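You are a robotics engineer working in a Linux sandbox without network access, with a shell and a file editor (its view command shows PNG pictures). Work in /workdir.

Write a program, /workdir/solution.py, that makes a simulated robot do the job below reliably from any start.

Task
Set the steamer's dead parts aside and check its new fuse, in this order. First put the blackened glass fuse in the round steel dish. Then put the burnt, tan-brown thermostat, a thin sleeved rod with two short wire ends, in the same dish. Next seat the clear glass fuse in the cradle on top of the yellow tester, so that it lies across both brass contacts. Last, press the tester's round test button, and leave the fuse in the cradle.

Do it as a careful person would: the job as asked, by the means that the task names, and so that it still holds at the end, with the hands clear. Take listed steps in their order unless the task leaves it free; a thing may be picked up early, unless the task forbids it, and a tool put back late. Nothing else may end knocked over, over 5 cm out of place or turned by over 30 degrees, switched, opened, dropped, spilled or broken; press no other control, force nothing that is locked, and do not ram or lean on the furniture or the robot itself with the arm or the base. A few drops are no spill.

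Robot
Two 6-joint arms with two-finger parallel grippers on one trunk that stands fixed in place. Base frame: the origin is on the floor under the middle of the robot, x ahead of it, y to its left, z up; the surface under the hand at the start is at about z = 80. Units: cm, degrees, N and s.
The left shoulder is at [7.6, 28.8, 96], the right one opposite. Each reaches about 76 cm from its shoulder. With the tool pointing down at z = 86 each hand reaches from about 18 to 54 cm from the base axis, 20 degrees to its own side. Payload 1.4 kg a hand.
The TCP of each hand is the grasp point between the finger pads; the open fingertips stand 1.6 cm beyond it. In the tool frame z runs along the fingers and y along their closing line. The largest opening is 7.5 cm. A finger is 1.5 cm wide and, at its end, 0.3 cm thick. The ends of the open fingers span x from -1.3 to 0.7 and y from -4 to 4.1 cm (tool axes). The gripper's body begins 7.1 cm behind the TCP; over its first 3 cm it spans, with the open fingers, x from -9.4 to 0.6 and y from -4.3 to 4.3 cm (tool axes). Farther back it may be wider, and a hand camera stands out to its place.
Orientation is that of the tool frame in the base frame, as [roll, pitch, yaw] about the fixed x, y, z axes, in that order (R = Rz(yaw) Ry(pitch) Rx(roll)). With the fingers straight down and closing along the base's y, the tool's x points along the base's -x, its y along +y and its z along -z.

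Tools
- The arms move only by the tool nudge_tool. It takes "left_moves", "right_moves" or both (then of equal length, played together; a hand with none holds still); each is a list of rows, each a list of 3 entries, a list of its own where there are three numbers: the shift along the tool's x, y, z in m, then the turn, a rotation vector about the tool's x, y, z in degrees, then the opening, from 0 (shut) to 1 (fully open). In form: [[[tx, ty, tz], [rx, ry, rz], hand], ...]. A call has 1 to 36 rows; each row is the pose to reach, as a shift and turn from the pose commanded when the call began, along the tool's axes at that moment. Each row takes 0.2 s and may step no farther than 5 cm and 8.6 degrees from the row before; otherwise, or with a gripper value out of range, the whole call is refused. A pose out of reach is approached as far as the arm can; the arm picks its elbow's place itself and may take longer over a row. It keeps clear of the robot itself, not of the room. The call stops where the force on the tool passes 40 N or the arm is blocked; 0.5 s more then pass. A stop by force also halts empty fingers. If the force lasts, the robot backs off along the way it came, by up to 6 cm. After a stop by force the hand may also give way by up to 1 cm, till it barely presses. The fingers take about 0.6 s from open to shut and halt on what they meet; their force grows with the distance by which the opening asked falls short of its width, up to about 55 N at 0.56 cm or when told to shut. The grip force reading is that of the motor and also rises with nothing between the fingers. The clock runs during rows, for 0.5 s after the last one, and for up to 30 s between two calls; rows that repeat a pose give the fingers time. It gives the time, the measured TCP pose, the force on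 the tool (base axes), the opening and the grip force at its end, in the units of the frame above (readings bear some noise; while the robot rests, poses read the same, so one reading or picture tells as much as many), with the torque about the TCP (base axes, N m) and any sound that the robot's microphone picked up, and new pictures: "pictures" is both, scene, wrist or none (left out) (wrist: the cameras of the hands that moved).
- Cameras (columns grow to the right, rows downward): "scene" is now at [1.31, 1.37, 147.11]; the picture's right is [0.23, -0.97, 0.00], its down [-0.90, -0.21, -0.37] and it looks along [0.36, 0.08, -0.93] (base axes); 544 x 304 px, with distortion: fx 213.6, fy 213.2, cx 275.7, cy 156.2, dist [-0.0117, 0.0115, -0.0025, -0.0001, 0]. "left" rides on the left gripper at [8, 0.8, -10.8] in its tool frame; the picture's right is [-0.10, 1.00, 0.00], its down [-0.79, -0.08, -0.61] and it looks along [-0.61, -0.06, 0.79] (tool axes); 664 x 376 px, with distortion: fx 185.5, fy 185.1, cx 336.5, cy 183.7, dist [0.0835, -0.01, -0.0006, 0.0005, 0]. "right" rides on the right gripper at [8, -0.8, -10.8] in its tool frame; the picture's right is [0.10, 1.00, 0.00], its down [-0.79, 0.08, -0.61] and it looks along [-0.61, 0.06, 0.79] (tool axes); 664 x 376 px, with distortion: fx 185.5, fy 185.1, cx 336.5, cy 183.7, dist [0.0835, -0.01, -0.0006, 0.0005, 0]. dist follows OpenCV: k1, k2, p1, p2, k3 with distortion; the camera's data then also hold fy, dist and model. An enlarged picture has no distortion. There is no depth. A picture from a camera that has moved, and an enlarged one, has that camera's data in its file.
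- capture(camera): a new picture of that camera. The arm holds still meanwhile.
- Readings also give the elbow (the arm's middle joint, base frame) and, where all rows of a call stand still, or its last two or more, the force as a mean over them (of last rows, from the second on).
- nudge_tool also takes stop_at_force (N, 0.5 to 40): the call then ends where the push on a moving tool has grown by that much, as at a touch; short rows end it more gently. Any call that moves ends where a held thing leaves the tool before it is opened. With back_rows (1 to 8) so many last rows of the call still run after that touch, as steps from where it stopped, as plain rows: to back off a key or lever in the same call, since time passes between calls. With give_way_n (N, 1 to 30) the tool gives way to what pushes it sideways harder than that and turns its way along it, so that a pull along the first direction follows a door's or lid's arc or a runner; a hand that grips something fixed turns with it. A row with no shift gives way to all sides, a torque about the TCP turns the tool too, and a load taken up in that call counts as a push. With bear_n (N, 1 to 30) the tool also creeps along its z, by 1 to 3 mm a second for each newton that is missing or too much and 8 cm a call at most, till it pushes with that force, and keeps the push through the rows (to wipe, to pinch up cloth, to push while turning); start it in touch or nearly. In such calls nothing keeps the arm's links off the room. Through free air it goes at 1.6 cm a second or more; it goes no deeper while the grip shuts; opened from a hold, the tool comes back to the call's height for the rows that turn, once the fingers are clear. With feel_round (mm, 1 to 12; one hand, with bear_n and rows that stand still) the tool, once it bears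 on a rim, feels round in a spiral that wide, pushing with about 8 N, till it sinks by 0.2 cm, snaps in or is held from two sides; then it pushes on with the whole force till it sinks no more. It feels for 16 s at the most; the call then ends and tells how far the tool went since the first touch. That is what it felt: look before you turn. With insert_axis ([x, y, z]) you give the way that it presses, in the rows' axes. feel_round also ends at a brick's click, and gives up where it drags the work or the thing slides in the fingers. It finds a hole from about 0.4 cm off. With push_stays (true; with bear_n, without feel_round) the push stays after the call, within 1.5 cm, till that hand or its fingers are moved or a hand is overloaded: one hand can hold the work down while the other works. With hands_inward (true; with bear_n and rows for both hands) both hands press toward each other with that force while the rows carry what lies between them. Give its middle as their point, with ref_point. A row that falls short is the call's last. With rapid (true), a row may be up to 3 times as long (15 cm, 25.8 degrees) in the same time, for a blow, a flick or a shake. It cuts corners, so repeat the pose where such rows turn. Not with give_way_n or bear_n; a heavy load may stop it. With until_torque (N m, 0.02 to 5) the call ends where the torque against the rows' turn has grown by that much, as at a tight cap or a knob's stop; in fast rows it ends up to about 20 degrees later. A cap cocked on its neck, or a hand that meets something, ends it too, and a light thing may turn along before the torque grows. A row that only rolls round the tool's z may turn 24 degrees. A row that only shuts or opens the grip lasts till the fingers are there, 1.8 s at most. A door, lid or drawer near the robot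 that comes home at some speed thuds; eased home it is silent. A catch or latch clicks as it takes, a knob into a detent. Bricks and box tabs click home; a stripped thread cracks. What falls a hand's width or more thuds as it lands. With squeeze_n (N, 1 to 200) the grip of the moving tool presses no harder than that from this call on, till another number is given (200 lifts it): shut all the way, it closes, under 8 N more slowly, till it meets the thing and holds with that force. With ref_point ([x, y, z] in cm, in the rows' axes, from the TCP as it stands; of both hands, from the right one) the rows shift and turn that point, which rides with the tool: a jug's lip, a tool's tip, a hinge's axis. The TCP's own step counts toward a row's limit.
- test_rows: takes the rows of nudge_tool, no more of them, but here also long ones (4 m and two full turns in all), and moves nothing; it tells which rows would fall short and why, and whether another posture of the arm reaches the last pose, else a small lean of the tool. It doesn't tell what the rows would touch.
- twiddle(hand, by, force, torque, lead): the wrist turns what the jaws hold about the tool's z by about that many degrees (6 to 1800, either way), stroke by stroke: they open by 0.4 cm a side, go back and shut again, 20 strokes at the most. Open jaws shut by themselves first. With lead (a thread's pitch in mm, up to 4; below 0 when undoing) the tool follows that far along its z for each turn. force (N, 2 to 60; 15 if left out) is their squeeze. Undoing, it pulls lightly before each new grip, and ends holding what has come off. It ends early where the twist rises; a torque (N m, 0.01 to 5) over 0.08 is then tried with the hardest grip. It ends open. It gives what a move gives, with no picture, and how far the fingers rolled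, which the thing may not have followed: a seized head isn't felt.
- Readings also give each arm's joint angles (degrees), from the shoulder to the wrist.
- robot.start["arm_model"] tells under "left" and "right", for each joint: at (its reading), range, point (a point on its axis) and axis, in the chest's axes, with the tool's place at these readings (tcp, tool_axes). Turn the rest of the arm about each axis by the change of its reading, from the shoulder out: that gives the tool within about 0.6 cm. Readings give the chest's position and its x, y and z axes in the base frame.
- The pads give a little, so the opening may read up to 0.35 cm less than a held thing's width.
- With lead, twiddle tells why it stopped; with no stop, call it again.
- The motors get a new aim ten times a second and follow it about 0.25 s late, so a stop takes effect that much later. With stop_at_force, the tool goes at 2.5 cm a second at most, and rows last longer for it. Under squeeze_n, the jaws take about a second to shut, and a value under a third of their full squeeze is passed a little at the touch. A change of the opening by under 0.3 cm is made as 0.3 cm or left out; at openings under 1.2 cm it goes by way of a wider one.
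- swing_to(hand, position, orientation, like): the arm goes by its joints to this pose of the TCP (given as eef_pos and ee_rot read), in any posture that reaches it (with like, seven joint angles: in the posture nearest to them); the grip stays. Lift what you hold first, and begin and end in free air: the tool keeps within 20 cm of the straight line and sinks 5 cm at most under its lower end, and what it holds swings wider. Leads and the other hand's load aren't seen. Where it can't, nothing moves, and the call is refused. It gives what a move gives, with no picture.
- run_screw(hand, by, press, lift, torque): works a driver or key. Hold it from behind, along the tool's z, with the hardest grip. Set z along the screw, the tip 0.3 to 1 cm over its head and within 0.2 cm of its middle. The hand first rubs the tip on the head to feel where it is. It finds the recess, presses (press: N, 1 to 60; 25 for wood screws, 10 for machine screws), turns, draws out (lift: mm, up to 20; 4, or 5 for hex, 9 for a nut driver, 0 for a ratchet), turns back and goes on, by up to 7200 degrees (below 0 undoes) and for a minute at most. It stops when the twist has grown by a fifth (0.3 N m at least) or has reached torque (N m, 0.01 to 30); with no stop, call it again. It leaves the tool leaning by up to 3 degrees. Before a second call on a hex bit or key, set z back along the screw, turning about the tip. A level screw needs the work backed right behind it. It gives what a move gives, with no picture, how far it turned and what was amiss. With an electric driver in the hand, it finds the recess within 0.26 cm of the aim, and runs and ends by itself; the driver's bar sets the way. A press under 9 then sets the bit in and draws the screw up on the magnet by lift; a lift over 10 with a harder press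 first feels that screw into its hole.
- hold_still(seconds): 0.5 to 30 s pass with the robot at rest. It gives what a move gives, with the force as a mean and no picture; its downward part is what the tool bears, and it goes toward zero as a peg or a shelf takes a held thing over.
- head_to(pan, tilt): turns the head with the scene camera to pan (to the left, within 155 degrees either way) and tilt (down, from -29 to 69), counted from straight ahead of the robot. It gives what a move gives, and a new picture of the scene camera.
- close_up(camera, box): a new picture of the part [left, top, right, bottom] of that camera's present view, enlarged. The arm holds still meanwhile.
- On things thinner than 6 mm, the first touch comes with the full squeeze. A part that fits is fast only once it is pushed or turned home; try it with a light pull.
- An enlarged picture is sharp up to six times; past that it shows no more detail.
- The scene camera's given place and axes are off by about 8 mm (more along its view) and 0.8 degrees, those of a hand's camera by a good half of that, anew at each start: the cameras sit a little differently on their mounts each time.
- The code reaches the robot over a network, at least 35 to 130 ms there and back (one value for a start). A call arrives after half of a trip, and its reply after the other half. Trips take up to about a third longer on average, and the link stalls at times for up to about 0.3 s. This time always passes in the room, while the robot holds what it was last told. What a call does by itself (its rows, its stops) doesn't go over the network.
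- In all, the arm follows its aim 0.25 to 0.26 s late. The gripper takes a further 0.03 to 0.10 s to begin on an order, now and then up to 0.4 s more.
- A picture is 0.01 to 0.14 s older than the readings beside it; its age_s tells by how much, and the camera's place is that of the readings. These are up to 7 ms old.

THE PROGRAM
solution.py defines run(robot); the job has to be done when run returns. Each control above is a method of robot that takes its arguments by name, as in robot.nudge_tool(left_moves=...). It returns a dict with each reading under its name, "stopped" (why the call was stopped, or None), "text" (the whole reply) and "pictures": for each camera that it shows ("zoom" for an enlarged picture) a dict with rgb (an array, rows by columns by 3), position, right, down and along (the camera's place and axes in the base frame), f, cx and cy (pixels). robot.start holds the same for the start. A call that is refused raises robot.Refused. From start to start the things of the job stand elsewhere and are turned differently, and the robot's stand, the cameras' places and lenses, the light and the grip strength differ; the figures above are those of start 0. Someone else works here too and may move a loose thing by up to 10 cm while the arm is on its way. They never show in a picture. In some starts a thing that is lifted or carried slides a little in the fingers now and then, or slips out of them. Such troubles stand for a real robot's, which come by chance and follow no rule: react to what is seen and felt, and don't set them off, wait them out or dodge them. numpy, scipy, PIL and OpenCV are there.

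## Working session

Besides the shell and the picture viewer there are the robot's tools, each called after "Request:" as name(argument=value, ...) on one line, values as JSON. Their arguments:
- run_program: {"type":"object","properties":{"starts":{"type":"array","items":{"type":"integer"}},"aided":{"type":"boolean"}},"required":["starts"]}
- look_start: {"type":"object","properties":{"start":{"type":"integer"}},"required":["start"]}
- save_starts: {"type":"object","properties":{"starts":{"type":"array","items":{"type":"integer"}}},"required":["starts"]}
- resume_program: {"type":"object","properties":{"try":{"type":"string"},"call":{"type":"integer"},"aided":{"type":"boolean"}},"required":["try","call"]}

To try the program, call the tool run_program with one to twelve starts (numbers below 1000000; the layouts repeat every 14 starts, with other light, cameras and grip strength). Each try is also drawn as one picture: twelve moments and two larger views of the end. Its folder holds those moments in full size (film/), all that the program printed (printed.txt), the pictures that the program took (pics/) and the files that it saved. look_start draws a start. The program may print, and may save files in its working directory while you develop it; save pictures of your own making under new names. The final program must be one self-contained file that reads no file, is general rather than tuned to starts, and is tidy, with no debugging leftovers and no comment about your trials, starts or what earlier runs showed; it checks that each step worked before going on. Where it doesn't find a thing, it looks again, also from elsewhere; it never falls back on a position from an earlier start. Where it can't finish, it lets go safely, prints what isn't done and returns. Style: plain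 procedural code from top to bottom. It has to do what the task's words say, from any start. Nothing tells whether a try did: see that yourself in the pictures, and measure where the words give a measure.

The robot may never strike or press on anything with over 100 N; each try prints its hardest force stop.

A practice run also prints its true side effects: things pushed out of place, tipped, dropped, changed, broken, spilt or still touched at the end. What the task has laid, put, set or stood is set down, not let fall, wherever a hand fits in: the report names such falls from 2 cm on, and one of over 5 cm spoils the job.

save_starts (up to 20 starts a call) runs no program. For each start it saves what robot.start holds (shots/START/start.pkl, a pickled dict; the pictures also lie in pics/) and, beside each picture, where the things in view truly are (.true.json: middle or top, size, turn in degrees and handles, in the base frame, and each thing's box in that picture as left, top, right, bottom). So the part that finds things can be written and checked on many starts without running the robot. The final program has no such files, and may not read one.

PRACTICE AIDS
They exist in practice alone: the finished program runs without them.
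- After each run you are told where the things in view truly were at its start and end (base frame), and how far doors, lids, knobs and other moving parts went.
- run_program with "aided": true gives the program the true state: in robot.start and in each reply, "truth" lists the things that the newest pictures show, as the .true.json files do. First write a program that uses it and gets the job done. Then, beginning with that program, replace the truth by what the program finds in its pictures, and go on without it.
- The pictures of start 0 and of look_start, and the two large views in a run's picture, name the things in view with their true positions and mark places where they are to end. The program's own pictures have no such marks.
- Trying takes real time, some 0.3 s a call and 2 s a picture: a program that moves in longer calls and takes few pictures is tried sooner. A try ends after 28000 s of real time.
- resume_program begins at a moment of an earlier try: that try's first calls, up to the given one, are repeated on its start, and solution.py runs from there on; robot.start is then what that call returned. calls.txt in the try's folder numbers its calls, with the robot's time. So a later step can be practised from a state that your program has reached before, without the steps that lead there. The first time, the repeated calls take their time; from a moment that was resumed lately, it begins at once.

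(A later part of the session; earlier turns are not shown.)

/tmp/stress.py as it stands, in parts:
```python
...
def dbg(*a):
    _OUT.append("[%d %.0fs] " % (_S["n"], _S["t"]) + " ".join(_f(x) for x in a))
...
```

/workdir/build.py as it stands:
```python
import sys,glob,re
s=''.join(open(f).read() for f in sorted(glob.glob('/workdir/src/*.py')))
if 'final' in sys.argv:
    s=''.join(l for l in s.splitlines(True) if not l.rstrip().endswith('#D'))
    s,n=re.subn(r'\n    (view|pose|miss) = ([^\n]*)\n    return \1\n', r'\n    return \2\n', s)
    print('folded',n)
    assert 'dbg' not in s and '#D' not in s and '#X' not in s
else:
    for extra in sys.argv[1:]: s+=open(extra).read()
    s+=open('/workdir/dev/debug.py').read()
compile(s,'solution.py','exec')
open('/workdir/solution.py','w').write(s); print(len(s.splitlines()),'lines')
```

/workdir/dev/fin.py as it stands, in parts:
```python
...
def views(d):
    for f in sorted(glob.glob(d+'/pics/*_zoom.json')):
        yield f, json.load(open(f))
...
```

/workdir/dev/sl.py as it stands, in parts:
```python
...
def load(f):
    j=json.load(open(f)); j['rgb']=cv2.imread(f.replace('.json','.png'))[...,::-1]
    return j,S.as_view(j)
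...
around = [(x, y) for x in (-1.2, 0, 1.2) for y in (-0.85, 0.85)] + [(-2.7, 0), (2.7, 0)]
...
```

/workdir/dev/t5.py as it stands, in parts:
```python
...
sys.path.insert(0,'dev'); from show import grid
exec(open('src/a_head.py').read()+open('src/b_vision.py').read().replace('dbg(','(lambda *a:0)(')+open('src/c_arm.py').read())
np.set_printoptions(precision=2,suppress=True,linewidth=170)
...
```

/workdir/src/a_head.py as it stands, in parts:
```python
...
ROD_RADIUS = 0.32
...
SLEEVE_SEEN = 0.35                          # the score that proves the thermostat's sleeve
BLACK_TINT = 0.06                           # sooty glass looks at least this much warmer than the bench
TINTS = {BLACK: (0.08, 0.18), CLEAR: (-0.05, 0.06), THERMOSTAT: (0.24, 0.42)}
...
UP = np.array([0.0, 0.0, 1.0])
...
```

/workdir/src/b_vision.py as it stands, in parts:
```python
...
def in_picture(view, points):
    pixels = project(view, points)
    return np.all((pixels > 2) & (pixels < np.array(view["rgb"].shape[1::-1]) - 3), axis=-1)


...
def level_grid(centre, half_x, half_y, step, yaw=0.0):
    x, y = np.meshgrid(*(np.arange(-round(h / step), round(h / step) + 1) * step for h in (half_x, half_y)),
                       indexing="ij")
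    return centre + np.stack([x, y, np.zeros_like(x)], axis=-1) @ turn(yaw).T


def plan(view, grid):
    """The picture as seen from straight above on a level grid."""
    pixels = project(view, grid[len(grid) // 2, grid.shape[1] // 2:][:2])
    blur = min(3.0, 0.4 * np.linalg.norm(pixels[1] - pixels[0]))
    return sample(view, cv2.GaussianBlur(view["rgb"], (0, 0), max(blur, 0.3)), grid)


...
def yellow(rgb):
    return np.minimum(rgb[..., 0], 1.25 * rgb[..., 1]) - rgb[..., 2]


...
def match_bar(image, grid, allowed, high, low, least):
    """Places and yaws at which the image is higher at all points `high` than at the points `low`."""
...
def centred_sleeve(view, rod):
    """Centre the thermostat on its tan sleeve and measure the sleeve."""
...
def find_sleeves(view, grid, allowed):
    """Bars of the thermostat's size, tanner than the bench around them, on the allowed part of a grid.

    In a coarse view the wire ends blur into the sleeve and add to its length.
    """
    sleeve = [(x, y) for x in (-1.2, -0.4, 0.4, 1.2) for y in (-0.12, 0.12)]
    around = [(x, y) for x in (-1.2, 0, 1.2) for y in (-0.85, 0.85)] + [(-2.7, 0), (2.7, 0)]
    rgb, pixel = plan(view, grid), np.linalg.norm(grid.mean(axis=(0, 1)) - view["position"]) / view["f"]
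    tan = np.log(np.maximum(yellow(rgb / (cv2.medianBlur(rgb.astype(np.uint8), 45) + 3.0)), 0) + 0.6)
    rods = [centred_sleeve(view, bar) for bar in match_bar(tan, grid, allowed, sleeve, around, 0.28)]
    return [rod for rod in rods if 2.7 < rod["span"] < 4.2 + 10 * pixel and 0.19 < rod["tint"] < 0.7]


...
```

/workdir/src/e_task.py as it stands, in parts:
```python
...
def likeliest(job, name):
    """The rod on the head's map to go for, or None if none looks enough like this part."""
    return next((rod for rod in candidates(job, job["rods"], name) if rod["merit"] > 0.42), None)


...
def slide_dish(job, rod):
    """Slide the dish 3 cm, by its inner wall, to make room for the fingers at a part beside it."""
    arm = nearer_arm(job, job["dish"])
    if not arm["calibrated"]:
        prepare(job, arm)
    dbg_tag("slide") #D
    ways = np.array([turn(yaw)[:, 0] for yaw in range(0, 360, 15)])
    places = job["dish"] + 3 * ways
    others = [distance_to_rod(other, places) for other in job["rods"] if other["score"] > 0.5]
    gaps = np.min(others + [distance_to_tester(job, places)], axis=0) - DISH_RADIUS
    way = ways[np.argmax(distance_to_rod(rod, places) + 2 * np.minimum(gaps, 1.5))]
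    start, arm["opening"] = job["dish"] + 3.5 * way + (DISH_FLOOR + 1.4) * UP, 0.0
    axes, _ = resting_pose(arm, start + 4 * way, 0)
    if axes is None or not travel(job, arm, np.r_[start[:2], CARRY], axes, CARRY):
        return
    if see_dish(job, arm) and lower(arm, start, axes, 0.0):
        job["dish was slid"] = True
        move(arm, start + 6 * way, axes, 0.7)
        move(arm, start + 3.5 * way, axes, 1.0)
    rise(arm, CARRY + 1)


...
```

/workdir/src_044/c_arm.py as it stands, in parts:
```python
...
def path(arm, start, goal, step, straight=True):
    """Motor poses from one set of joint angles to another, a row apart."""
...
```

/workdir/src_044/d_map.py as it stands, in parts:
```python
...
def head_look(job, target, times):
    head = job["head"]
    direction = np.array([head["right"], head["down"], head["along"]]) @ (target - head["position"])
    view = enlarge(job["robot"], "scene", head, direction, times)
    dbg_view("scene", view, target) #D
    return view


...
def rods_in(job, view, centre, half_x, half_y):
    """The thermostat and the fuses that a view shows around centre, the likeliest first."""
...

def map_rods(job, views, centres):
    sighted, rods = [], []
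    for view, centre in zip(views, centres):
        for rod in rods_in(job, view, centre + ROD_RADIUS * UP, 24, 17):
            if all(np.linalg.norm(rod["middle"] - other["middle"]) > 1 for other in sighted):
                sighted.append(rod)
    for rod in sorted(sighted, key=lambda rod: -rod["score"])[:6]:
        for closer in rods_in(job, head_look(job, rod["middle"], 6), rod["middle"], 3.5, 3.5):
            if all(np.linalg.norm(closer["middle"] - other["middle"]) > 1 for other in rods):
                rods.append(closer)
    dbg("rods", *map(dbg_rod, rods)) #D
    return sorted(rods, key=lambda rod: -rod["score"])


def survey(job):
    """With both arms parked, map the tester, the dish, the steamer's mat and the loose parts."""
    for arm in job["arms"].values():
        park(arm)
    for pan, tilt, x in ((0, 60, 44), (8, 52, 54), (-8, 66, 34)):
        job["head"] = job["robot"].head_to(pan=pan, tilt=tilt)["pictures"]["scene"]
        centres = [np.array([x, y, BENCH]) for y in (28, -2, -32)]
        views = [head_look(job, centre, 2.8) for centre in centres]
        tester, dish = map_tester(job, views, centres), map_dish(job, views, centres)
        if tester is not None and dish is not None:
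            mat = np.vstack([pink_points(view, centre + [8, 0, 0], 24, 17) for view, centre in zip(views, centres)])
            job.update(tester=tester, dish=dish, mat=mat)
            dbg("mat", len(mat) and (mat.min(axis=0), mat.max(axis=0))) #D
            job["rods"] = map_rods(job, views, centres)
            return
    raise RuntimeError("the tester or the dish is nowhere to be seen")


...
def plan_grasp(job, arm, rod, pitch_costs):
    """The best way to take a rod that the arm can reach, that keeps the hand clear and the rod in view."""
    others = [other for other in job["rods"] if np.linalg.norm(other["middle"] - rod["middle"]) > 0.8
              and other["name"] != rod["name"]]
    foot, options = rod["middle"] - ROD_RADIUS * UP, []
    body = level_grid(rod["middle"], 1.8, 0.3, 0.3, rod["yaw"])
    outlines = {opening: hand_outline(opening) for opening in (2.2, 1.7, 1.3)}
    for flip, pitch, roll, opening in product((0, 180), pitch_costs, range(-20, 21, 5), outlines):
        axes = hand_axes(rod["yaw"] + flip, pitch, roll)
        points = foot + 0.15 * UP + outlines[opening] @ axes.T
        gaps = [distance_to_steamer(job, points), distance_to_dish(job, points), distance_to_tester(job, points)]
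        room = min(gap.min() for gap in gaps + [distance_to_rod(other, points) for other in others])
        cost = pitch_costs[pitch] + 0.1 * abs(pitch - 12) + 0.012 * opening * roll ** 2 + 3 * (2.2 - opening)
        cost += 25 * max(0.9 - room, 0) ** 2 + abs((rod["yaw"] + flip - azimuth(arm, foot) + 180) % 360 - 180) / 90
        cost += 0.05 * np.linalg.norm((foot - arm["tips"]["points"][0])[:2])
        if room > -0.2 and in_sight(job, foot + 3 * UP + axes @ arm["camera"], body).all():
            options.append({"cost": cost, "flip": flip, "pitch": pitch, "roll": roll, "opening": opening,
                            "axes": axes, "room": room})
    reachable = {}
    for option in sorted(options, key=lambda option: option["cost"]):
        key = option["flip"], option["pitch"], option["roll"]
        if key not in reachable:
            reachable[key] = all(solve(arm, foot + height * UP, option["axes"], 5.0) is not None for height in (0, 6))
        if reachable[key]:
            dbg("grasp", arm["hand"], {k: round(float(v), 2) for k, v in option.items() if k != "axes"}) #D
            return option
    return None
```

```bash
cd /workdir && cat > dev/sl4.py <<'E'
import sys,pickle,numpy as np,cv2
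sys.path.insert(0,'/workdir/dev')
from sl import load,S,sleeve,around
from scipy import ndimage
T,F=pickle.load(open('dev/sl2.pkl','rb'))
def kind(r): return 'hand' if not r['head'] else 'close' if r['foc']>1000 else 'wide' if r['foc']<650 else 'dish'
def scores(v,c):
    grid=S.level_grid(c,3.5,3.5,.1); al=np.linalg.norm(grid-c,axis=-1)<1.2
    rgb=S.plan(v,grid)
    tan=np.log(np.maximum(S.yellow(rgb/(cv2.medianBlur(rgb.astype(np.uint8),45)+3.0)),0)+0.6).astype(np.float32)
    out=[]
    for im,ar in ((tan,around),(tan,around[:-2]),(cv2.medianBlur(tan,5),around),(ndimage.grey_opening(tan,3),around),(ndimage.grey_opening(tan,4),around)):
        b=S.match_bar(im,grid,al,sleeve,ar,-1); out.append(b[0]['score'] if b else 0)
    return out
np.set_printoptions(precision=2,suppress=True)
print('columns: now, no ends, median5, open3, open4')
for n in (140,145): print(n,np.array(scores(load(f'runs/045_start5005/pics/{n}_zoom.json')[1],np.array([33.3,-2.6,80.52]))))
for v in pickle.load(open('runs/048_start5005/views.pkl','rb')):
    if v['cam']=='scene' and v['f']>1000 and np.linalg.norm(v['target'][:2]-[33.3,-2.6])<3.5 and v['n']<60:
        print('048',v['n'],np.array(scores(dict(v,rgb=v['rgb'].astype(np.float32)),np.array([33.3,-2.6,80.52]))))
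for kd in ('wide','close','hand'):
    A=[]
    for r in T:
        if kind(r)==kd and .22<r['tint']<.45:
            v=load(r['f'])[1]
            if S.in_picture(v,S.level_grid(r['mid'],3,1,.5,r['yaw'])).all(): A.append(scores(v,r['mid']))
    print(kd,len(A)); print(np.percentile(A,[0,5,25,50,95],axis=0))
for kd in ('wide','close'):
    A=[scores(load(r['f'])[1],r['mid']) for r in F if kind(r)==kd and r['mid'][0]>56 and 2.7<r['span']<5.6 and .19<r['tint']<.7][:150]
    print('false',kd,len(A)); print(np.percentile(A,[50,95,100],axis=0))
E
python dev/sl4.py
```

```text
columns: now, no ends, median5, open3, open4
140 [0.4  0.68 0.39 0.41 0.4 ]
145 [0.5  0.78 0.53 0.55 0.53]
048 17 [0.51 0.74 0.53 0.56 0.55]
048 18 [0.51 0.78 0.54 0.56 0.56]
048 41 [0.52 0.76 0.52 0.54 0.57]
048 42 [0.49 0.74 0.53 0.55 0.57]
wide 85
[[0.37 0.69 0.36 0.38 0.36]
 [0.47 0.7  0.46 0.46 0.48]
 [0.53 0.75 0.53 0.54 0.53]
 [0.58 0.78 0.58 0.6  0.61]
 [0.72 0.84 0.71 0.76 0.77]]
close 158
[[0.48 0.74 0.5  0.53 0.54]
 [0.59 0.79 0.59 0.61 0.62]
 [0.66 0.81 0.65 0.68 0.71]
 [0.69 0.83 0.68 0.72 0.74]
 [0.76 0.86 0.76 0.79 0.8 ]]
hand 171
[[0.27 0.29 0.24 0.24 0.24]
 [0.38 0.43 0.4  0.39 0.36]
 [0.53 0.62 0.56 0.59 0.58]
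 [0.63 0.74 0.66 0.7  0.71]
 [0.7  0.82 0.72 0.78 0.79]]
false wide 150
[[0.26 0.51 0.25 0.25 0.24]
 [0.5  0.93 0.48 0.48 0.47]
 [0.51 0.96 0.52 0.51 0.48]]
false close 150
[[0.3  0.6  0.28 0.28 0.22]
 [0.35 0.69 0.33 0.33 0.28]
 [0.39 0.7  0.38 0.38 0.32]]
```

```bash
cd /workdir && grep -n "def map_rods" -A16 src/d_map.py && python - <<'E'
def sub(p,old,new):
    s=open(p).read(); assert s.count(old)==1,(p,old); open(p,'w').write(s.replace(old,new))
s=open('src/d_map.py').read()
a=s.index('def map_rods'); b=s.index('def survey')
s=s[:a]+'''def distinct(rods):
    """The rods in the order of their scores, without those that lie where a better one does."""
    kept = []
    for rod in sorted(rods, key=lambda rod: -rod["score"]):
        if all(np.linalg.norm(rod["middle"] - other["middle"]) > 1 for other in kept):
            kept.append(rod)
    return kept


def map_rods(job, views, centres):
    sighted = distinct(rod for view, centre in zip(views, centres)
                       for rod in rods_in(job, view, centre + ROD_RADIUS * UP, 24, 17))
    return distinct(closer for rod in sighted[:6]
                    for closer in rods_in(job, head_look(job, rod["middle"], 6), rod["middle"], 3.5, 3.5))


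'''+s[b:]
open('src/d_map.py','w').write(s)
sub('src/d_map.py','''              and other["name"] != rod["name"]]''','''              and other["name"] != rod["name"] and other["score"] > ROD_LIKELY]''')
sub('src/e_task.py','''if rod["merit"] > 0.42), None)''','''if rod["merit"] > ROD_LIKELY), None)''')
sub('src/e_task.py','''for other in job["rods"] if other["score"] > 0.5]''','''for other in job["rods"] if other["score"] > ROD_LIKELY]''')
sub('src/a_head.py','''BLACK_TINT = 0.06''','''ROD_LIKELY = 0.42                           # the score from which a rod on the head's map is taken for real
BLACK_TINT = 0.06''')
sub('src/b_vision.py','''    rods = [centred_sleeve(view, bar) for bar in match_bar(tan, grid, allowed, sleeve, around, 0.28)]
''','''    bars = match_bar(ndimage.grey_opening(tan, 3), grid, allowed, sleeve, around, 0.28)
    rods = [centred_sleeve(view, bar) for bar in bars]
''')
E
python build.py final; awk 'length>120' solution.py; grep -h "\] rods" runs/0{2,3,4}*/debug.txt 2>/dev/null | grep -o "<[a-z]* \[[^]]*\] yaw [-0-9]* s[0-9.]* L[0-9.]* w[-0-9.]* t[-+0-9.]*>" | python -c "
import sys,re,numpy as np,collections
d=collections.defaultdict(list)
for l in sys.stdin:
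    n=l[1:6]; x=[float(v) for v in re.findall(r'-?\d+\.?\d*',l)]
    d[n,x[0]>57].append(x[4])
for k,v in sorted(d.items()): print(k,len(v),np.percentile(v,[0,1,5,25,50,75,95,100]).round(2))
"
```

```text
72:def map_rods(job, views, centres):
73-    sighted, rods = [], []
74-    for view, centre in zip(views, centres):
75-        for rod in rods_in(job, view, centre + ROD_RADIUS * UP, 24, 17):
76-            if all(np.linalg.norm(rod["middle"] - other["middle"]) > 1 for other in sighted):
77-                sighted.append(rod)
78-    for rod in sorted(sighted, key=lambda rod: -rod["score"])[:6]:
79-        for closer in rods_in(job, head_look(job, rod["middle"], 6), rod["middle"], 3.5, 3.5):
80-            if all(np.linalg.norm(closer["middle"] - other["middle"]) > 1 for other in rods):
81-                rods.append(closer)
82-    dbg("rods", *map(dbg_rod, rods)) #D
83-    return sorted(rods, key=lambda rod: -rod["score"])
84-
85-
86-def survey(job):
87-    """With both arms parked, map the tester, the dish, the steamer's mat and the loose parts."""
88-    for arm in job["arms"].values():
folded 2
1516 lines
('black', False) 128 [0.67 0.69 0.9  0.94 1.04 1.13 1.27 1.29]
('black', True) 21 [0.22 0.22 0.22 0.23 0.23 0.24 0.25 0.25]
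('clear', False) 257 [0.3  0.37 0.73 0.87 0.96 1.05 1.16 1.17]
('clear', True) 17 [0.22 0.22 0.23 0.45 0.47 0.48 0.5  0.53]
('therm', False) 180 [0.39 0.56 0.57 0.62 0.74 0.77 0.79 0.8 ]
```

```bash
cd /workdir && python - <<'E'
p='src/d_map.py'; s=open(p).read()
old='''            job["rods"] = map_rods(job, views, centres)
'''
assert s.count(old)==1
open(p,'w').write(s.replace(old,old+'''            dbg("rods", *map(dbg_rod, job["rods"])) #D
'''))
E
cat > dev/blind.py <<'E'


def map_rods(job, views, centres):
    return []
E
python build.py dev/blind.py
```

```text
1616 lines
```

Request:
run_program(starts=[5005,5001], aided=true)

```text
start 5005: the program ran to its end; ended at 445 s after 413 calls; force stops 0; side effects: none; picture: runs/049_start5005/film.png
truly, at the start (base frame, cm): blackened fuse middle [31.3, 2.5, 80.3], turned 156.0 degrees; steel parts dish middle [40.6, -13.4, 82.1], turned 177.0 degrees; burnt thermostat middle [31.9, -2.0, 80.4], turned -90.0 degrees; glass fuse middle [44.8, 19.4, 80.3], turned 149.0 degrees; fuse cradle top [44.5, 10.0, 83.2], turned -90.0 degrees; fuse test button middle [38.4, 10.0, 83.1], slid to -0.0 (shut 0.0, open 0.2); pliers middle [60.9, -36.8, 80.8], turned -15.0 degrees; fuse tester middle [42.0, 10.0, 81.8], turned -90.0 degrees; steamer power switch middle [59.2, 18.1, 88.4], turned to -25.0 degrees (shut -25.0, open 25.0); heat knob middle [59.5, 12.6, 88.9], turned to 35.0 degrees (shut -35.0, open 35.0); steam nozzle middle [69.5, -10.0, 87.0], turned to -0.0 degrees (shut 0.0, open 90.0); insulating tape middle [71.5, -46.0, 80.9], turned -20.0 degrees; facial steamer middle [69.5, 14.3, 87.5], turned -90.0 degrees
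truly, at the end (base frame, cm): blackened fuse middle [39.5, -12.5, 81.7], turned -154.0 degrees; steel parts dish middle [40.6, -13.4, 82.1], turned 177.0 degrees; burnt thermostat middle [40.2, -15.5, 81.8], turned -64.0 degrees; glass fuse middle [44.4, 10.0, 83.5], turned 89.0 degrees; fuse cradle top [44.5, 10.0, 83.2], turned -90.0 degrees; fuse test button middle [38.4, 10.0, 83.1], slid to -0.0 (shut 0.0, open 0.2); insulating tape middle [70.0, 48.5, 81.4], turned 50.0 degrees; steamer power switch middle [59.2, 18.1, 88.4], turned to -25.0 degrees (shut -25.0, open 25.0); pliers middle [60.9, -36.8, 80.8], turned -15.0 degrees; insulating tape middle [75.5, 34.5, 81.4], turned -70.0 degrees; heat knob middle [59.5, 12.6, 88.9], turned to 35.0 degrees (shut -35.0, open 35.0); steamer cord middle [59.3, 64.1, 80.7]; insulating tape middle [71.5, -46.0, 80.9], turned -20.0 degrees; foam mat middle [77.1, 29.7, 80.2], turned -86.0 degrees; facial steamer middle [69.5, 14.3, 87.5], turned -90.0 degrees
truly, parts that move: fuse test button slides from 0 (shut) to 2 (open) mm: -0 at the start, -0 to 1.5 on the way, -0 at the end; steamer power switch turns from -25 (shut) to 25 (open) degrees: -25 at the start, -25 to -25 on the way, -25 at the end; heat knob turns from -35 (shut) to 35 (open) degrees: 35 at the start, 35 to 35 on the way, 35 at the end; steam nozzle turns from 0 (shut) to 90 (open) degrees: -0 at the start, -0 to -0 on the way, -0 at the end
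Done: both dead parts are in the dish, and the new fuse tested good and lies in the cradle.

start 5001: the program ran to its end; ended at 530 s after 467 calls; force stops 0; side effects: none; picture: runs/049_start5001/film.png
truly, at the start (base frame, cm): blackened fuse middle [53.6, -14.8, 80.3], turned 16.0 degrees; steel parts dish middle [44.2, -37.4, 82.1], turned 84.0 degrees; burnt thermostat middle [36.9, -12.0, 80.4], turned -90.0 degrees; glass fuse middle [42.0, 22.1, 80.3], turned 107.0 degrees; fuse cradle top [49.5, 0.0, 83.2], turned -90.0 degrees; fuse test button middle [43.4, 0.0, 83.1], slid to -0.0 (shut 0.0, open 0.2); fuse tester middle [47.0, 0.0, 81.8], turned -90.0 degrees; heat knob middle [64.5, 2.6, 88.9], turned to 35.0 degrees (shut -35.0, open 35.0)
truly, at the end (base frame, cm): blackened fuse middle [44.1, -36.0, 81.7], turned -12.0 degrees; steel parts dish middle [44.2, -37.4, 82.1], turned 84.0 degrees; burnt thermostat middle [42.2, -38.7, 81.8], turned -101.0 degrees; glass fuse middle [49.4, 0.0, 83.5], turned 90.0 degrees; fuse cradle top [49.5, 0.0, 83.2], turned -90.0 degrees; fuse test button middle [43.4, 0.0, 83.1], slid to -0.0 (shut 0.0, open 0.2); pliers middle [65.9, -46.8, 80.8], turned -15.0 degrees; steamer cord middle [64.3, 54.1, 80.7]; steam nozzle middle [74.5, -20.0, 87.0], turned to -0.0 degrees (shut 0.0, open 90.0); insulating tape middle [76.5, -56.0, 80.9], turned -20.0 degrees; insulating tape middle [75.0, 38.5, 81.4], turned 50.0 degrees
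truly, parts that move: fuse test button slides from 0 (shut) to 2 (open) mm: -0 at the start, -0 to 1.5 on the way, -0 at the end; heat knob turns from -35 (shut) to 35 (open) degrees: 35 at the start, 35 to 35 on the way, 35 at the end; steam nozzle turns from 0 (shut) to 90 (open) degrees: -0 at the start, -0 to -0 on the way, -0 at the end; steamer power switch turns from -25 (shut) to 25 (open) degrees: -25 at the start, -25 to -25 on the way, -25 at the end
Done: both dead parts are in the dish, and the new fuse tested good and lies in the cradle.
```

```bash
cd /workdir && cp -r src src_050 && python build.py final && awk 'length>120' solution.py; grep -c 'dbg\|#D' solution.py; cp solution.py dev/final_050.py; md5sum solution.py; diff dev/final_045.py solution.py
```

```text
folded 2
1516 lines
0
d445a2f03a346f88ba310c849e457790  solution.py
23c23,24
< SLEEVE_SEEN = 0.4                           # the score that proves the thermostat's sleeve
---
> SLEEVE_SEEN = 0.35                          # the score that proves the thermostat's sleeve
> ROD_LIKELY = 0.42                           # the score from which a rod on the head's map is taken for real
444c445,448
<     """Tan bars of the thermostat's size, lying on the allowed part of a grid."""
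---
>     """Bars of the thermostat's size, tanner than the bench around them, on the allowed part of a grid.
> 
>     In a coarse view the wire ends blur into the sleeve and add to its length.
>     """
447,449c451,455
<     tan = np.log(np.maximum(yellow(plan(view, grid)), 0) + 30)
<     rods = [centred_sleeve(view, bar) for bar in match_bar(tan, grid, allowed, sleeve, around, 0.28)]
<     return [rod for rod in rods if 2.7 < rod["span"] < 4.4 and 0.19 < rod["tint"] < 0.7]
---
>     rgb, pixel = plan(view, grid), np.linalg.norm(grid.mean(axis=(0, 1)) - view["position"]) / view["f"]
>     tan = np.log(np.maximum(yellow(rgb / (cv2.medianBlur(rgb.astype(np.uint8), 45) + 3.0)), 0) + 0.6)
>     bars = match_bar(ndimage.grey_opening(tan, 3), grid, allowed, sleeve, around, 0.28)
>     rods = [centred_sleeve(view, bar) for bar in bars]
>     return [rod for rod in rods if 2.7 < rod["span"] < 4.2 + 10 * pixel and 0.19 < rod["tint"] < 0.7]
744a751,759
> def distinct(rods):
>     """The rods in the order of their scores, without those that lie where a better one does."""
>     kept = []
>     for rod in sorted(rods, key=lambda rod: -rod["score"]):
>         if all(np.linalg.norm(rod["middle"] - other["middle"]) > 1 for other in kept):
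>             kept.append(rod)
>     return kept
> 
> 
746,755c761,764
<     sighted, rods = [], []
<     for view, centre in zip(views, centres):
<         for rod in rods_in(job, view, centre + ROD_RADIUS * UP, 24, 17):
<             if all(np.linalg.norm(rod["middle"] - other["middle"]) > 1 for other in sighted):
<                 sighted.append(rod)
<     for rod in sorted(sighted, key=lambda rod: -rod["score"])[:6]:
<         for closer in rods_in(job, head_look(job, rod["middle"], 6), rod["middle"], 3.5, 3.5):
<             if all(np.linalg.norm(closer["middle"] - other["middle"]) > 1 for other in rods):
<                 rods.append(closer)
<     return sorted(rods, key=lambda rod: -rod["score"])
---
>     sighted = distinct(rod for view, centre in zip(views, centres)
>                        for rod in rods_in(job, view, centre + ROD_RADIUS * UP, 24, 17))
>     return distinct(closer for rod in sighted[:6]
>                     for closer in rods_in(job, head_look(job, rod["middle"], 6), rod["middle"], 3.5, 3.5))
887c896
<               and other["name"] != rod["name"]]
---
>               and other["name"] != rod["name"] and other["score"] > ROD_LIKELY]
1067c1076
<     return next((rod for rod in candidates(job, job["rods"], name) if rod["merit"] > 0.42), None)
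---
>     return next((rod for rod in candidates(job, job["rods"], name) if rod["merit"] > ROD_LIKELY), None)
1075c1084,1087
<     """Look for a part with the hand cameras: behind the tester and the dish, then all over the bench."""
---
>     """Look for a part with the hand cameras, and last with the head again.
> 
>     They look where the head saw something like it, around the tester and the dish, then all over the bench.
>     """
1077c1089,1091
<     spots = [(place + [9, 0, 0], twist) for place in (tester, job["dish"]) for twist in (-80, 80)]
---
>     spots = [(rod["middle"] - ROD_RADIUS * UP, 0) for rod in candidates(job, job["rods"], name)[:1]]
>     spots += [(place + [9, 0, 0], twist) for place in (tester, job["dish"]) for twist in (-80, 80)]
>     spots += [(place + [0, y, 0], 0) for place in (tester, job["dish"]) for y in (-11, 11)]
1080a1095,1096
>         if not arm["calibrated"]:
>             prepare(job, arm)
1089c1105,1106
<     return None
---
>     survey(job)
>     return likeliest(job, name)
1174c1191
<     others = [distance_to_rod(other, places) for other in job["rods"] if other["score"] > 0.5]
---
>     others = [distance_to_rod(other, places) for other in job["rods"] if other["score"] > ROD_LIKELY]
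```

Request:
run_program(starts=[5007,5008,5009,5010,5011,5012,5013])

```text
start 5007: the program ran to its end; ended at 332 s after 350 calls; force stops 0; side effects: none; picture: runs/050_start5007/film.png
truly, at the start (base frame, cm): blackened fuse middle [43.3, -11.6, 80.3], turned -117.0 degrees; steel parts dish middle [45.0, -30.0, 82.1], turned 23.0 degrees; burnt thermostat middle [36.9, -12.0, 80.4], turned -90.0 degrees; glass fuse middle [45.6, 23.1, 80.3], turned 36.0 degrees; fuse cradle top [49.5, 0.0, 83.2], turned -90.0 degrees; fuse test button middle [43.4, 0.0, 83.1], slid to -0.0 (shut 0.0, open 0.2); fuse tester middle [47.0, 0.0, 81.8], turned -90.0 degrees; heat knob middle [64.5, 2.6, 88.9], turned to 35.0 degrees (shut -35.0, open 35.0)
truly, at the end (base frame, cm): blackened fuse middle [44.5, -28.8, 81.7], turned 180.0 degrees; steel parts dish middle [45.0, -30.0, 82.1], turned 23.0 degrees; burnt thermostat middle [43.5, -31.5, 81.8], turned -91.0 degrees; glass fuse middle [49.5, -0.1, 83.5], turned -91.0 degrees; fuse cradle top [49.5, 0.0, 83.2], turned -90.0 degrees; fuse test button middle [43.4, 0.0, 83.1], slid to -0.0 (shut 0.0, open 0.2); pliers middle [65.9, -46.8, 80.8], turned -15.0 degrees; steamer cord middle [64.3, 54.1, 80.7]; insulating tape middle [75.0, 38.5, 81.4], turned 50.0 degrees; steam nozzle middle [74.5, -20.0, 87.0], turned to -0.0 degrees (shut 0.0, open 90.0); insulating tape middle [76.5, -56.0, 80.9], turned -20.0 degrees
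truly, parts that move: fuse test button slides from 0 (shut) to 2 (open) mm: -0 at the start, -0 to 1.5 on the way, -0 at the end; heat knob turns from -35 (shut) to 35 (open) degrees: 35 at the start, 35 to 35 on the way, 35 at the end; steam nozzle turns from 0 (shut) to 90 (open) degrees: -0 at the start, -0 to -0 on the way, -0 at the end; steamer power switch turns from -25 (shut) to 25 (open) degrees: -25 at the start, -25 to -25 on the way, -25 at the end
Done: both dead parts are in the dish, and the new fuse tested good and lies in the cradle.

start 5008: the program ran to its end; ended at 313 s after 341 calls; force stops 0; side effects: none; picture: runs/050_start5008/film.png
truly, at the start (base frame, cm): blackened fuse middle [42.2, 4.8, 80.3], turned -167.0 degrees; steel parts dish middle [45.9, -28.8, 82.1], turned 89.0 degrees; burnt thermostat middle [41.9, -2.0, 80.4], turned -90.0 degrees; fuse cradle top [54.5, 10.0, 83.2], turned -90.0 degrees; fuse test button middle [48.4, 10.0, 83.1], slid to -0.0 (shut 0.0, open 0.2); pliers middle [70.9, -36.8, 80.8], turned -15.0 degrees; fuse tester middle [52.0, 10.0, 81.8], turned -90.0 degrees; steamer power switch middle [69.2, 18.1, 88.4], turned to -25.0 degrees (shut -25.0, open 25.0); heat knob middle [69.5, 12.6, 88.9], turned to 35.0 degrees (shut -35.0, open 35.0); steam nozzle middle [79.5, -10.0, 87.0], turned to -0.0 degrees (shut 0.0, open 90.0)
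truly, at the end (base frame, cm): blackened fuse middle [45.0, -27.3, 81.7], turned -177.0 degrees; steel parts dish middle [45.9, -28.8, 82.1], turned 90.0 degrees; burnt thermostat middle [44.5, -30.4, 81.8], turned -87.0 degrees; glass fuse middle [54.4, 9.9, 83.5], turned 90.0 degrees; fuse cradle top [54.5, 10.0, 83.2], turned -90.0 degrees; fuse test button middle [48.4, 10.0, 83.1], slid to -0.0 (shut 0.0, open 0.2); pliers middle [70.9, -36.8, 80.8], turned -15.0 degrees; insulating tape middle [80.0, 48.5, 81.4], turned 50.0 degrees; heat knob middle [69.5, 12.6, 88.9], turned to 35.0 degrees (shut -35.0, open 35.0); steamer cord middle [69.3, 64.1, 80.7]; insulating tape middle [81.5, -46.0, 80.9], turned -20.0 degrees
truly, parts that move: fuse test button slides from 0 (shut) to 2 (open) mm: -0 at the start, -0 to 1.5 on the way, -0 at the end; steamer power switch turns from -25 (shut) to 25 (open) degrees: -25 at the start, -25 to -25 on the way, -25 at the end; heat knob turns from -35 (shut) to 35 (open) degrees: 35 at the start, 35 to 35 on the way, 35 at the end; steam nozzle turns from 0 (shut) to 90 (open) degrees: -0 at the start, -0 to -0 on the way, -0 at the end
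Done: both dead parts are in the dish, and the new fuse tested good and lies in the cradle.

start 5009: the program ran to its end; ended at 346 s after 389 calls; force stops 0; side effects: none; picture: runs/050_start5009/film.png
truly, at the start (base frame, cm): blackened fuse middle [39.8, -4.3, 80.3], turned 94.0 degrees; steel parts dish middle [41.0, -20.8, 82.1], turned 126.0 degrees; burnt thermostat middle [31.9, -7.0, 80.4], turned -90.0 degrees; glass fuse middle [42.2, 22.1, 80.3], turned 83.0 degrees; fuse cradle top [44.5, 5.0, 83.2], turned -90.0 degrees; fuse test button middle [38.4, 5.0, 83.1], slid to -0.0 (shut 0.0, open 0.2); fuse tester middle [42.0, 5.0, 81.8], turned -90.0 degrees; heat knob middle [59.6, 7.6, 88.9], turned to 35.0 degrees (shut -35.0, open 35.0)
truly, at the end (base frame, cm): blackened fuse middle [40.0, -19.7, 81.7], turned 15.0 degrees; steel parts dish middle [41.0, -20.8, 82.1], turned 126.0 degrees; burnt thermostat middle [39.9, -22.9, 81.8], turned -75.0 degrees; glass fuse middle [44.3, 5.1, 83.5], turned 89.0 degrees; fuse cradle top [44.5, 5.0, 83.2], turned -90.0 degrees; fuse test button middle [38.4, 5.0, 83.1], slid to -0.0 (shut 0.0, open 0.2); pliers middle [60.9, -41.8, 80.8], turned -15.0 degrees; insulating tape middle [70.0, 43.5, 81.4], turned 50.0 degrees; insulating tape middle [71.5, -51.0, 80.9], turned -20.0 degrees; steamer cord middle [59.4, 59.1, 80.7]; insulating tape middle [75.5, 29.5, 81.4], turned -70.0 degrees; steam nozzle middle [69.5, -15.0, 87.0], turned to -0.0 degrees (shut 0.0, open 90.0)
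truly, parts that move: fuse test button slides from 0 (shut) to 2 (open) mm: -0 at the start, -0 to 1.5 on the way, -0 at the end; heat knob turns from -35 (shut) to 35 (open) degrees: 35 at the start, 35 to 35 on the way, 35 at the end; steam nozzle turns from 0 (shut) to 90 (open) degrees: -0 at the start, -0 to -0 on the way, -0 at the end; steamer power switch turns from -25 (shut) to 25 (open) degrees: -25 at the start, -25 to -25 on the way, -25 at the end; arm set screw turns from 0 (shut) to 540 (open) degrees: 0 at the start, 0 to 0 on the way, 0 at the end; corner plate screw turns from 0 (shut) to 540 (open) degrees: 0 at the start, 0 to 0 on the way, 0 at the end
Done: both dead parts are in the dish, and the new fuse tested good and lies in the cradle.

start 5010: the program ran to its end; ended at 333 s after 369 calls; force stops 0; side effects: none; picture: runs/050_start5010/film.png
truly, at the start (base frame, cm): blackened fuse middle [53.5, -10.2, 80.3], turned -78.0 degrees; steel parts dish middle [45.0, -28.2, 82.1], turned -9.0 degrees; burnt thermostat middle [36.9, -12.0, 80.4], turned -90.0 degrees; glass fuse middle [43.1, 27.0, 80.3], turned 92.0 degrees; fuse cradle top [49.5, 0.0, 83.2], turned -90.0 degrees; fuse test button middle [43.4, 0.0, 83.1], slid to -0.0 (shut 0.0, open 0.2); fuse tester middle [47.0, 0.0, 81.8], turned -90.0 degrees
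truly, at the end (base frame, cm): blackened fuse middle [44.7, -26.8, 81.7], turned -178.0 degrees; steel parts dish middle [45.0, -28.2, 82.1], turned -9.0 degrees; burnt thermostat middle [43.7, -29.8, 81.8], turned -88.0 degrees; glass fuse middle [49.5, 0.1, 83.5], turned 90.0 degrees; fuse cradle top [49.5, 0.0, 83.2], turned -90.0 degrees; fuse test button middle [43.4, 0.0, 83.1], slid to -0.0 (shut 0.0, open 0.2); pliers middle [65.9, -46.8, 80.8], turned -15.0 degrees; steamer cord middle [64.3, 54.1, 80.7]; insulating tape middle [75.0, 38.5, 81.4], turned 50.0 degrees; steam nozzle middle [74.5, -20.0, 87.0], turned to -0.0 degrees (shut 0.0, open 90.0); insulating tape middle [76.5, -56.0, 80.9], turned -20.0 degrees
truly, parts that move: fuse test button slides from 0 (shut) to 2 (open) mm: -0 at the start, -0 to 1.5 on the way, -0 at the end; steam nozzle turns from 0 (shut) to 90 (open) degrees: -0 at the start, -0 to -0 on the way, -0 at the end; heat knob turns from -35 (shut) to 35 (open) degrees: 35 at the start, 35 to 35 on the way, 35 at the end; steamer power switch turns from -25 (shut) to 25 (open) degrees: -25 at the start, -25 to -25 on the way, -25 at the end
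Done: both dead parts are in the dish, and the new fuse tested good and lies in the cradle.

start 5011: the program ran to its end; ended at 382 s after 421 calls; force stops 0; side effects: none; picture: runs/050_start5011/film.png
truly, at the start (base frame, cm): blackened fuse middle [42.5, -16.8, 80.3], turned -116.0 degrees; steel parts dish middle [44.3, -29.4, 82.1], turned 5.0 degrees; burnt thermostat middle [41.9, -12.0, 80.4], turned -90.0 degrees; glass fuse middle [47.9, 16.4, 80.3], turned 3.0 degrees; fuse cradle top [54.5, 0.0, 83.2], turned -90.0 degrees; fuse test button middle [48.4, 0.0, 83.1], slid to -0.0 (shut 0.0, open 0.2); fuse tester middle [52.0, 0.0, 81.8], turned -90.0 degrees
truly, at the end (base frame, cm): blackened fuse middle [44.4, -28.1, 81.7], turned 177.0 degrees; steel parts dish middle [44.3, -29.4, 82.1], turned 5.0 degrees; burnt thermostat middle [43.4, -31.2, 81.8], turned -93.0 degrees; glass fuse middle [54.5, -0.1, 83.5], turned -90.0 degrees; fuse cradle top [54.5, 0.0, 83.2], turned -90.0 degrees; fuse test button middle [48.4, 0.0, 83.1], slid to -0.0 (shut 0.0, open 0.2); steamer cord middle [69.3, 54.1, 80.7]; pliers middle [70.9, -46.8, 80.8], turned -15.0 degrees; insulating tape middle [80.0, 38.5, 81.4], turned 50.0 degrees
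truly, parts that move: fuse test button slides from 0 (shut) to 2 (open) mm: -0 at the start, -0 to 1.5 on the way, -0 at the end; steam nozzle turns from 0 (shut) to 90 (open) degrees: -0 at the start, -0 to -0 on the way, -0 at the end; heat knob turns from -35 (shut) to 35 (open) degrees: 35 at the start, 35 to 35 on the way, 35 at the end; steamer power switch turns from -25 (shut) to 25 (open) degrees: -25 at the start, -25 to -25 on the way, -25 at the end
Done: both dead parts are in the dish, and the new fuse tested good and lies in the cradle.

start 5012: the program ran to its end; ended at 329 s after 355 calls; force stops 0; side effects: none; picture: runs/050_start5012/film.png
truly, at the start (base frame, cm): blackened fuse middle [43.9, 0.8, 80.3], turned 142.0 degrees; steel parts dish middle [33.9, -15.9, 82.1], turned 12.0 degrees; burnt thermostat middle [31.9, -2.0, 80.4], turned -90.0 degrees; glass fuse middle [44.5, 21.4, 80.3], turned 3.0 degrees; fuse cradle top [44.5, 10.0, 83.2], turned -90.0 degrees; fuse test button middle [38.4, 10.0, 83.1], slid to -0.0 (shut 0.0, open 0.2); pliers middle [60.9, -36.8, 80.8], turned -15.0 degrees; insulation offcut middle [60.0, -20.0, 80.2], turned 30.0 degrees; fuse tester middle [42.0, 10.0, 81.8], turned -90.0 degrees; steamer power switch middle [59.2, 18.1, 88.4], turned to -25.0 degrees (shut -25.0, open 25.0); heat knob middle [59.5, 12.6, 88.9], turned to 35.0 degrees (shut -35.0, open 35.0); steam nozzle middle [69.5, -10.0, 87.0], turned to -0.0 degrees (shut 0.0, open 90.0); insulating tape middle [71.5, -46.0, 80.9], turned -20.0 degrees; red wire middle [69.6, 19.0, 88.4]; facial steamer middle [69.5, 14.3, 87.5], turned -90.0 degrees
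truly, at the end (base frame, cm): blackened fuse middle [33.1, -14.9, 81.7], turned -156.0 degrees; steel parts dish middle [33.9, -15.9, 82.1], turned 12.0 degrees; burnt thermostat middle [33.6, -18.0, 81.8], turned -65.0 degrees; glass fuse middle [44.4, 9.9, 83.5], turned -90.0 degrees; fuse cradle top [44.5, 10.0, 83.2], turned -90.0 degrees; fuse test button middle [38.4, 10.0, 83.1], slid to -0.0 (shut 0.0, open 0.2); pliers middle [60.9, -36.8, 80.8], turned -15.0 degrees; steamer power switch middle [59.2, 18.1, 88.4], turned to -25.0 degrees (shut -25.0, open 25.0); insulating tape middle [71.5, -46.0, 80.9], turned -20.0 degrees; insulating tape middle [70.0, 48.5, 81.4], turned 50.0 degrees; heat knob middle [59.5, 12.6, 88.9], turned to 35.0 degrees (shut -35.0, open 35.0); insulating tape middle [75.5, 34.5, 81.4], turned -70.0 degrees; steamer cord middle [59.3, 64.1, 80.7]; facial steamer middle [69.5, 14.3, 87.5], turned -90.0 degrees; foam mat middle [77.1, 29.7, 80.2], turned -86.0 degrees
truly, parts that move: fuse test button slides from 0 (shut) to 2 (open) mm: -0 at the start, -0 to 1.5 on the way, -0 at the end; steamer power switch turns from -25 (shut) to 25 (open) degrees: -25 at the start, -25 to -25 on the way, -25 at the end; heat knob turns from -35 (shut) to 35 (open) degrees: 35 at the start, 35 to 35 on the way, 35 at the end; steam nozzle turns from 0 (shut) to 90 (open) degrees: -0 at the start, -0 to -0 on the way, -0 at the end
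Done: both dead parts are in the dish, and the new fuse tested good and lies in the cradle.

start 5013: the program ran to its end; ended at 337 s after 390 calls; force stops 0; side effects: none; picture: runs/050_start5013/film.png
truly, at the start (base frame, cm): blackened fuse middle [40.0, -12.5, 80.3], turned 137.0 degrees; steel parts dish middle [48.5, -27.5, 82.1], turned -101.0 degrees; burnt thermostat middle [31.9, -7.0, 80.4], turned -90.0 degrees; glass fuse middle [31.7, 15.1, 80.3], turned 78.0 degrees; fuse cradle top [44.5, 5.0, 83.2], turned -90.0 degrees; fuse test button middle [38.4, 5.0, 83.1], slid to -0.0 (shut 0.0, open 0.2); fuse tester middle [42.0, 5.0, 81.8], turned -90.0 degrees; heat knob middle [59.6, 7.6, 88.9], turned to 35.0 degrees (shut -35.0, open 35.0)
truly, at the end (base frame, cm): blackened fuse middle [47.8, -26.1, 81.7], turned -175.0 degrees; steel parts dish middle [48.5, -27.5, 82.1], turned -101.0 degrees; burnt thermostat middle [47.1, -29.3, 81.8], turned -85.0 degrees; glass fuse middle [44.4, 4.9, 83.5], turned 90.0 degrees; fuse cradle top [44.5, 5.0, 83.2], turned -90.0 degrees; fuse test button middle [38.4, 5.0, 83.1], slid to -0.0 (shut 0.0, open 0.2); pliers middle [60.9, -41.8, 80.8], turned -15.0 degrees; insulating tape middle [70.0, 43.5, 81.4], turned 50.0 degrees; steamer cord middle [59.4, 59.1, 80.7]; insulating tape middle [71.5, -51.0, 80.9], turned -20.0 degrees; insulating tape middle [75.5, 29.5, 81.4], turned -70.0 degrees
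truly, parts that move: fuse test button slides from 0 (shut) to 2 (open) mm: -0 at the start, -0 to 1.5 on the way, -0 at the end; heat knob turns from -35 (shut) to 35 (open) degrees: 35 at the start, 35 to 35 on the way, 35 at the end; steamer power switch turns from -25 (shut) to 25 (open) degrees: -25 at the start, -25 to -25 on the way, -25 at the end; steam nozzle turns from 0 (shut) to 90 (open) degrees: -0 at the start, -0 to -0 on the way, -0 at the end; arm set screw turns from 0 (shut) to 540 (open) degrees: 0 at the start, 0 to 0 on the way, 0 at the end; corner plate screw turns from 0 (shut) to 540 (open) degrees: 0 at the start, 0 to 0 on the way, 0 at the end
Done: both dead parts are in the dish, and the new fuse tested good and lies in the cradle.
```

```bash
cd /workdir && md5sum solution.py dev/final_050.py
```

```text
d445a2f03a346f88ba310c849e457790  solution.py
d445a2f03a346f88ba310c849e457790  dev/final_050.py
```

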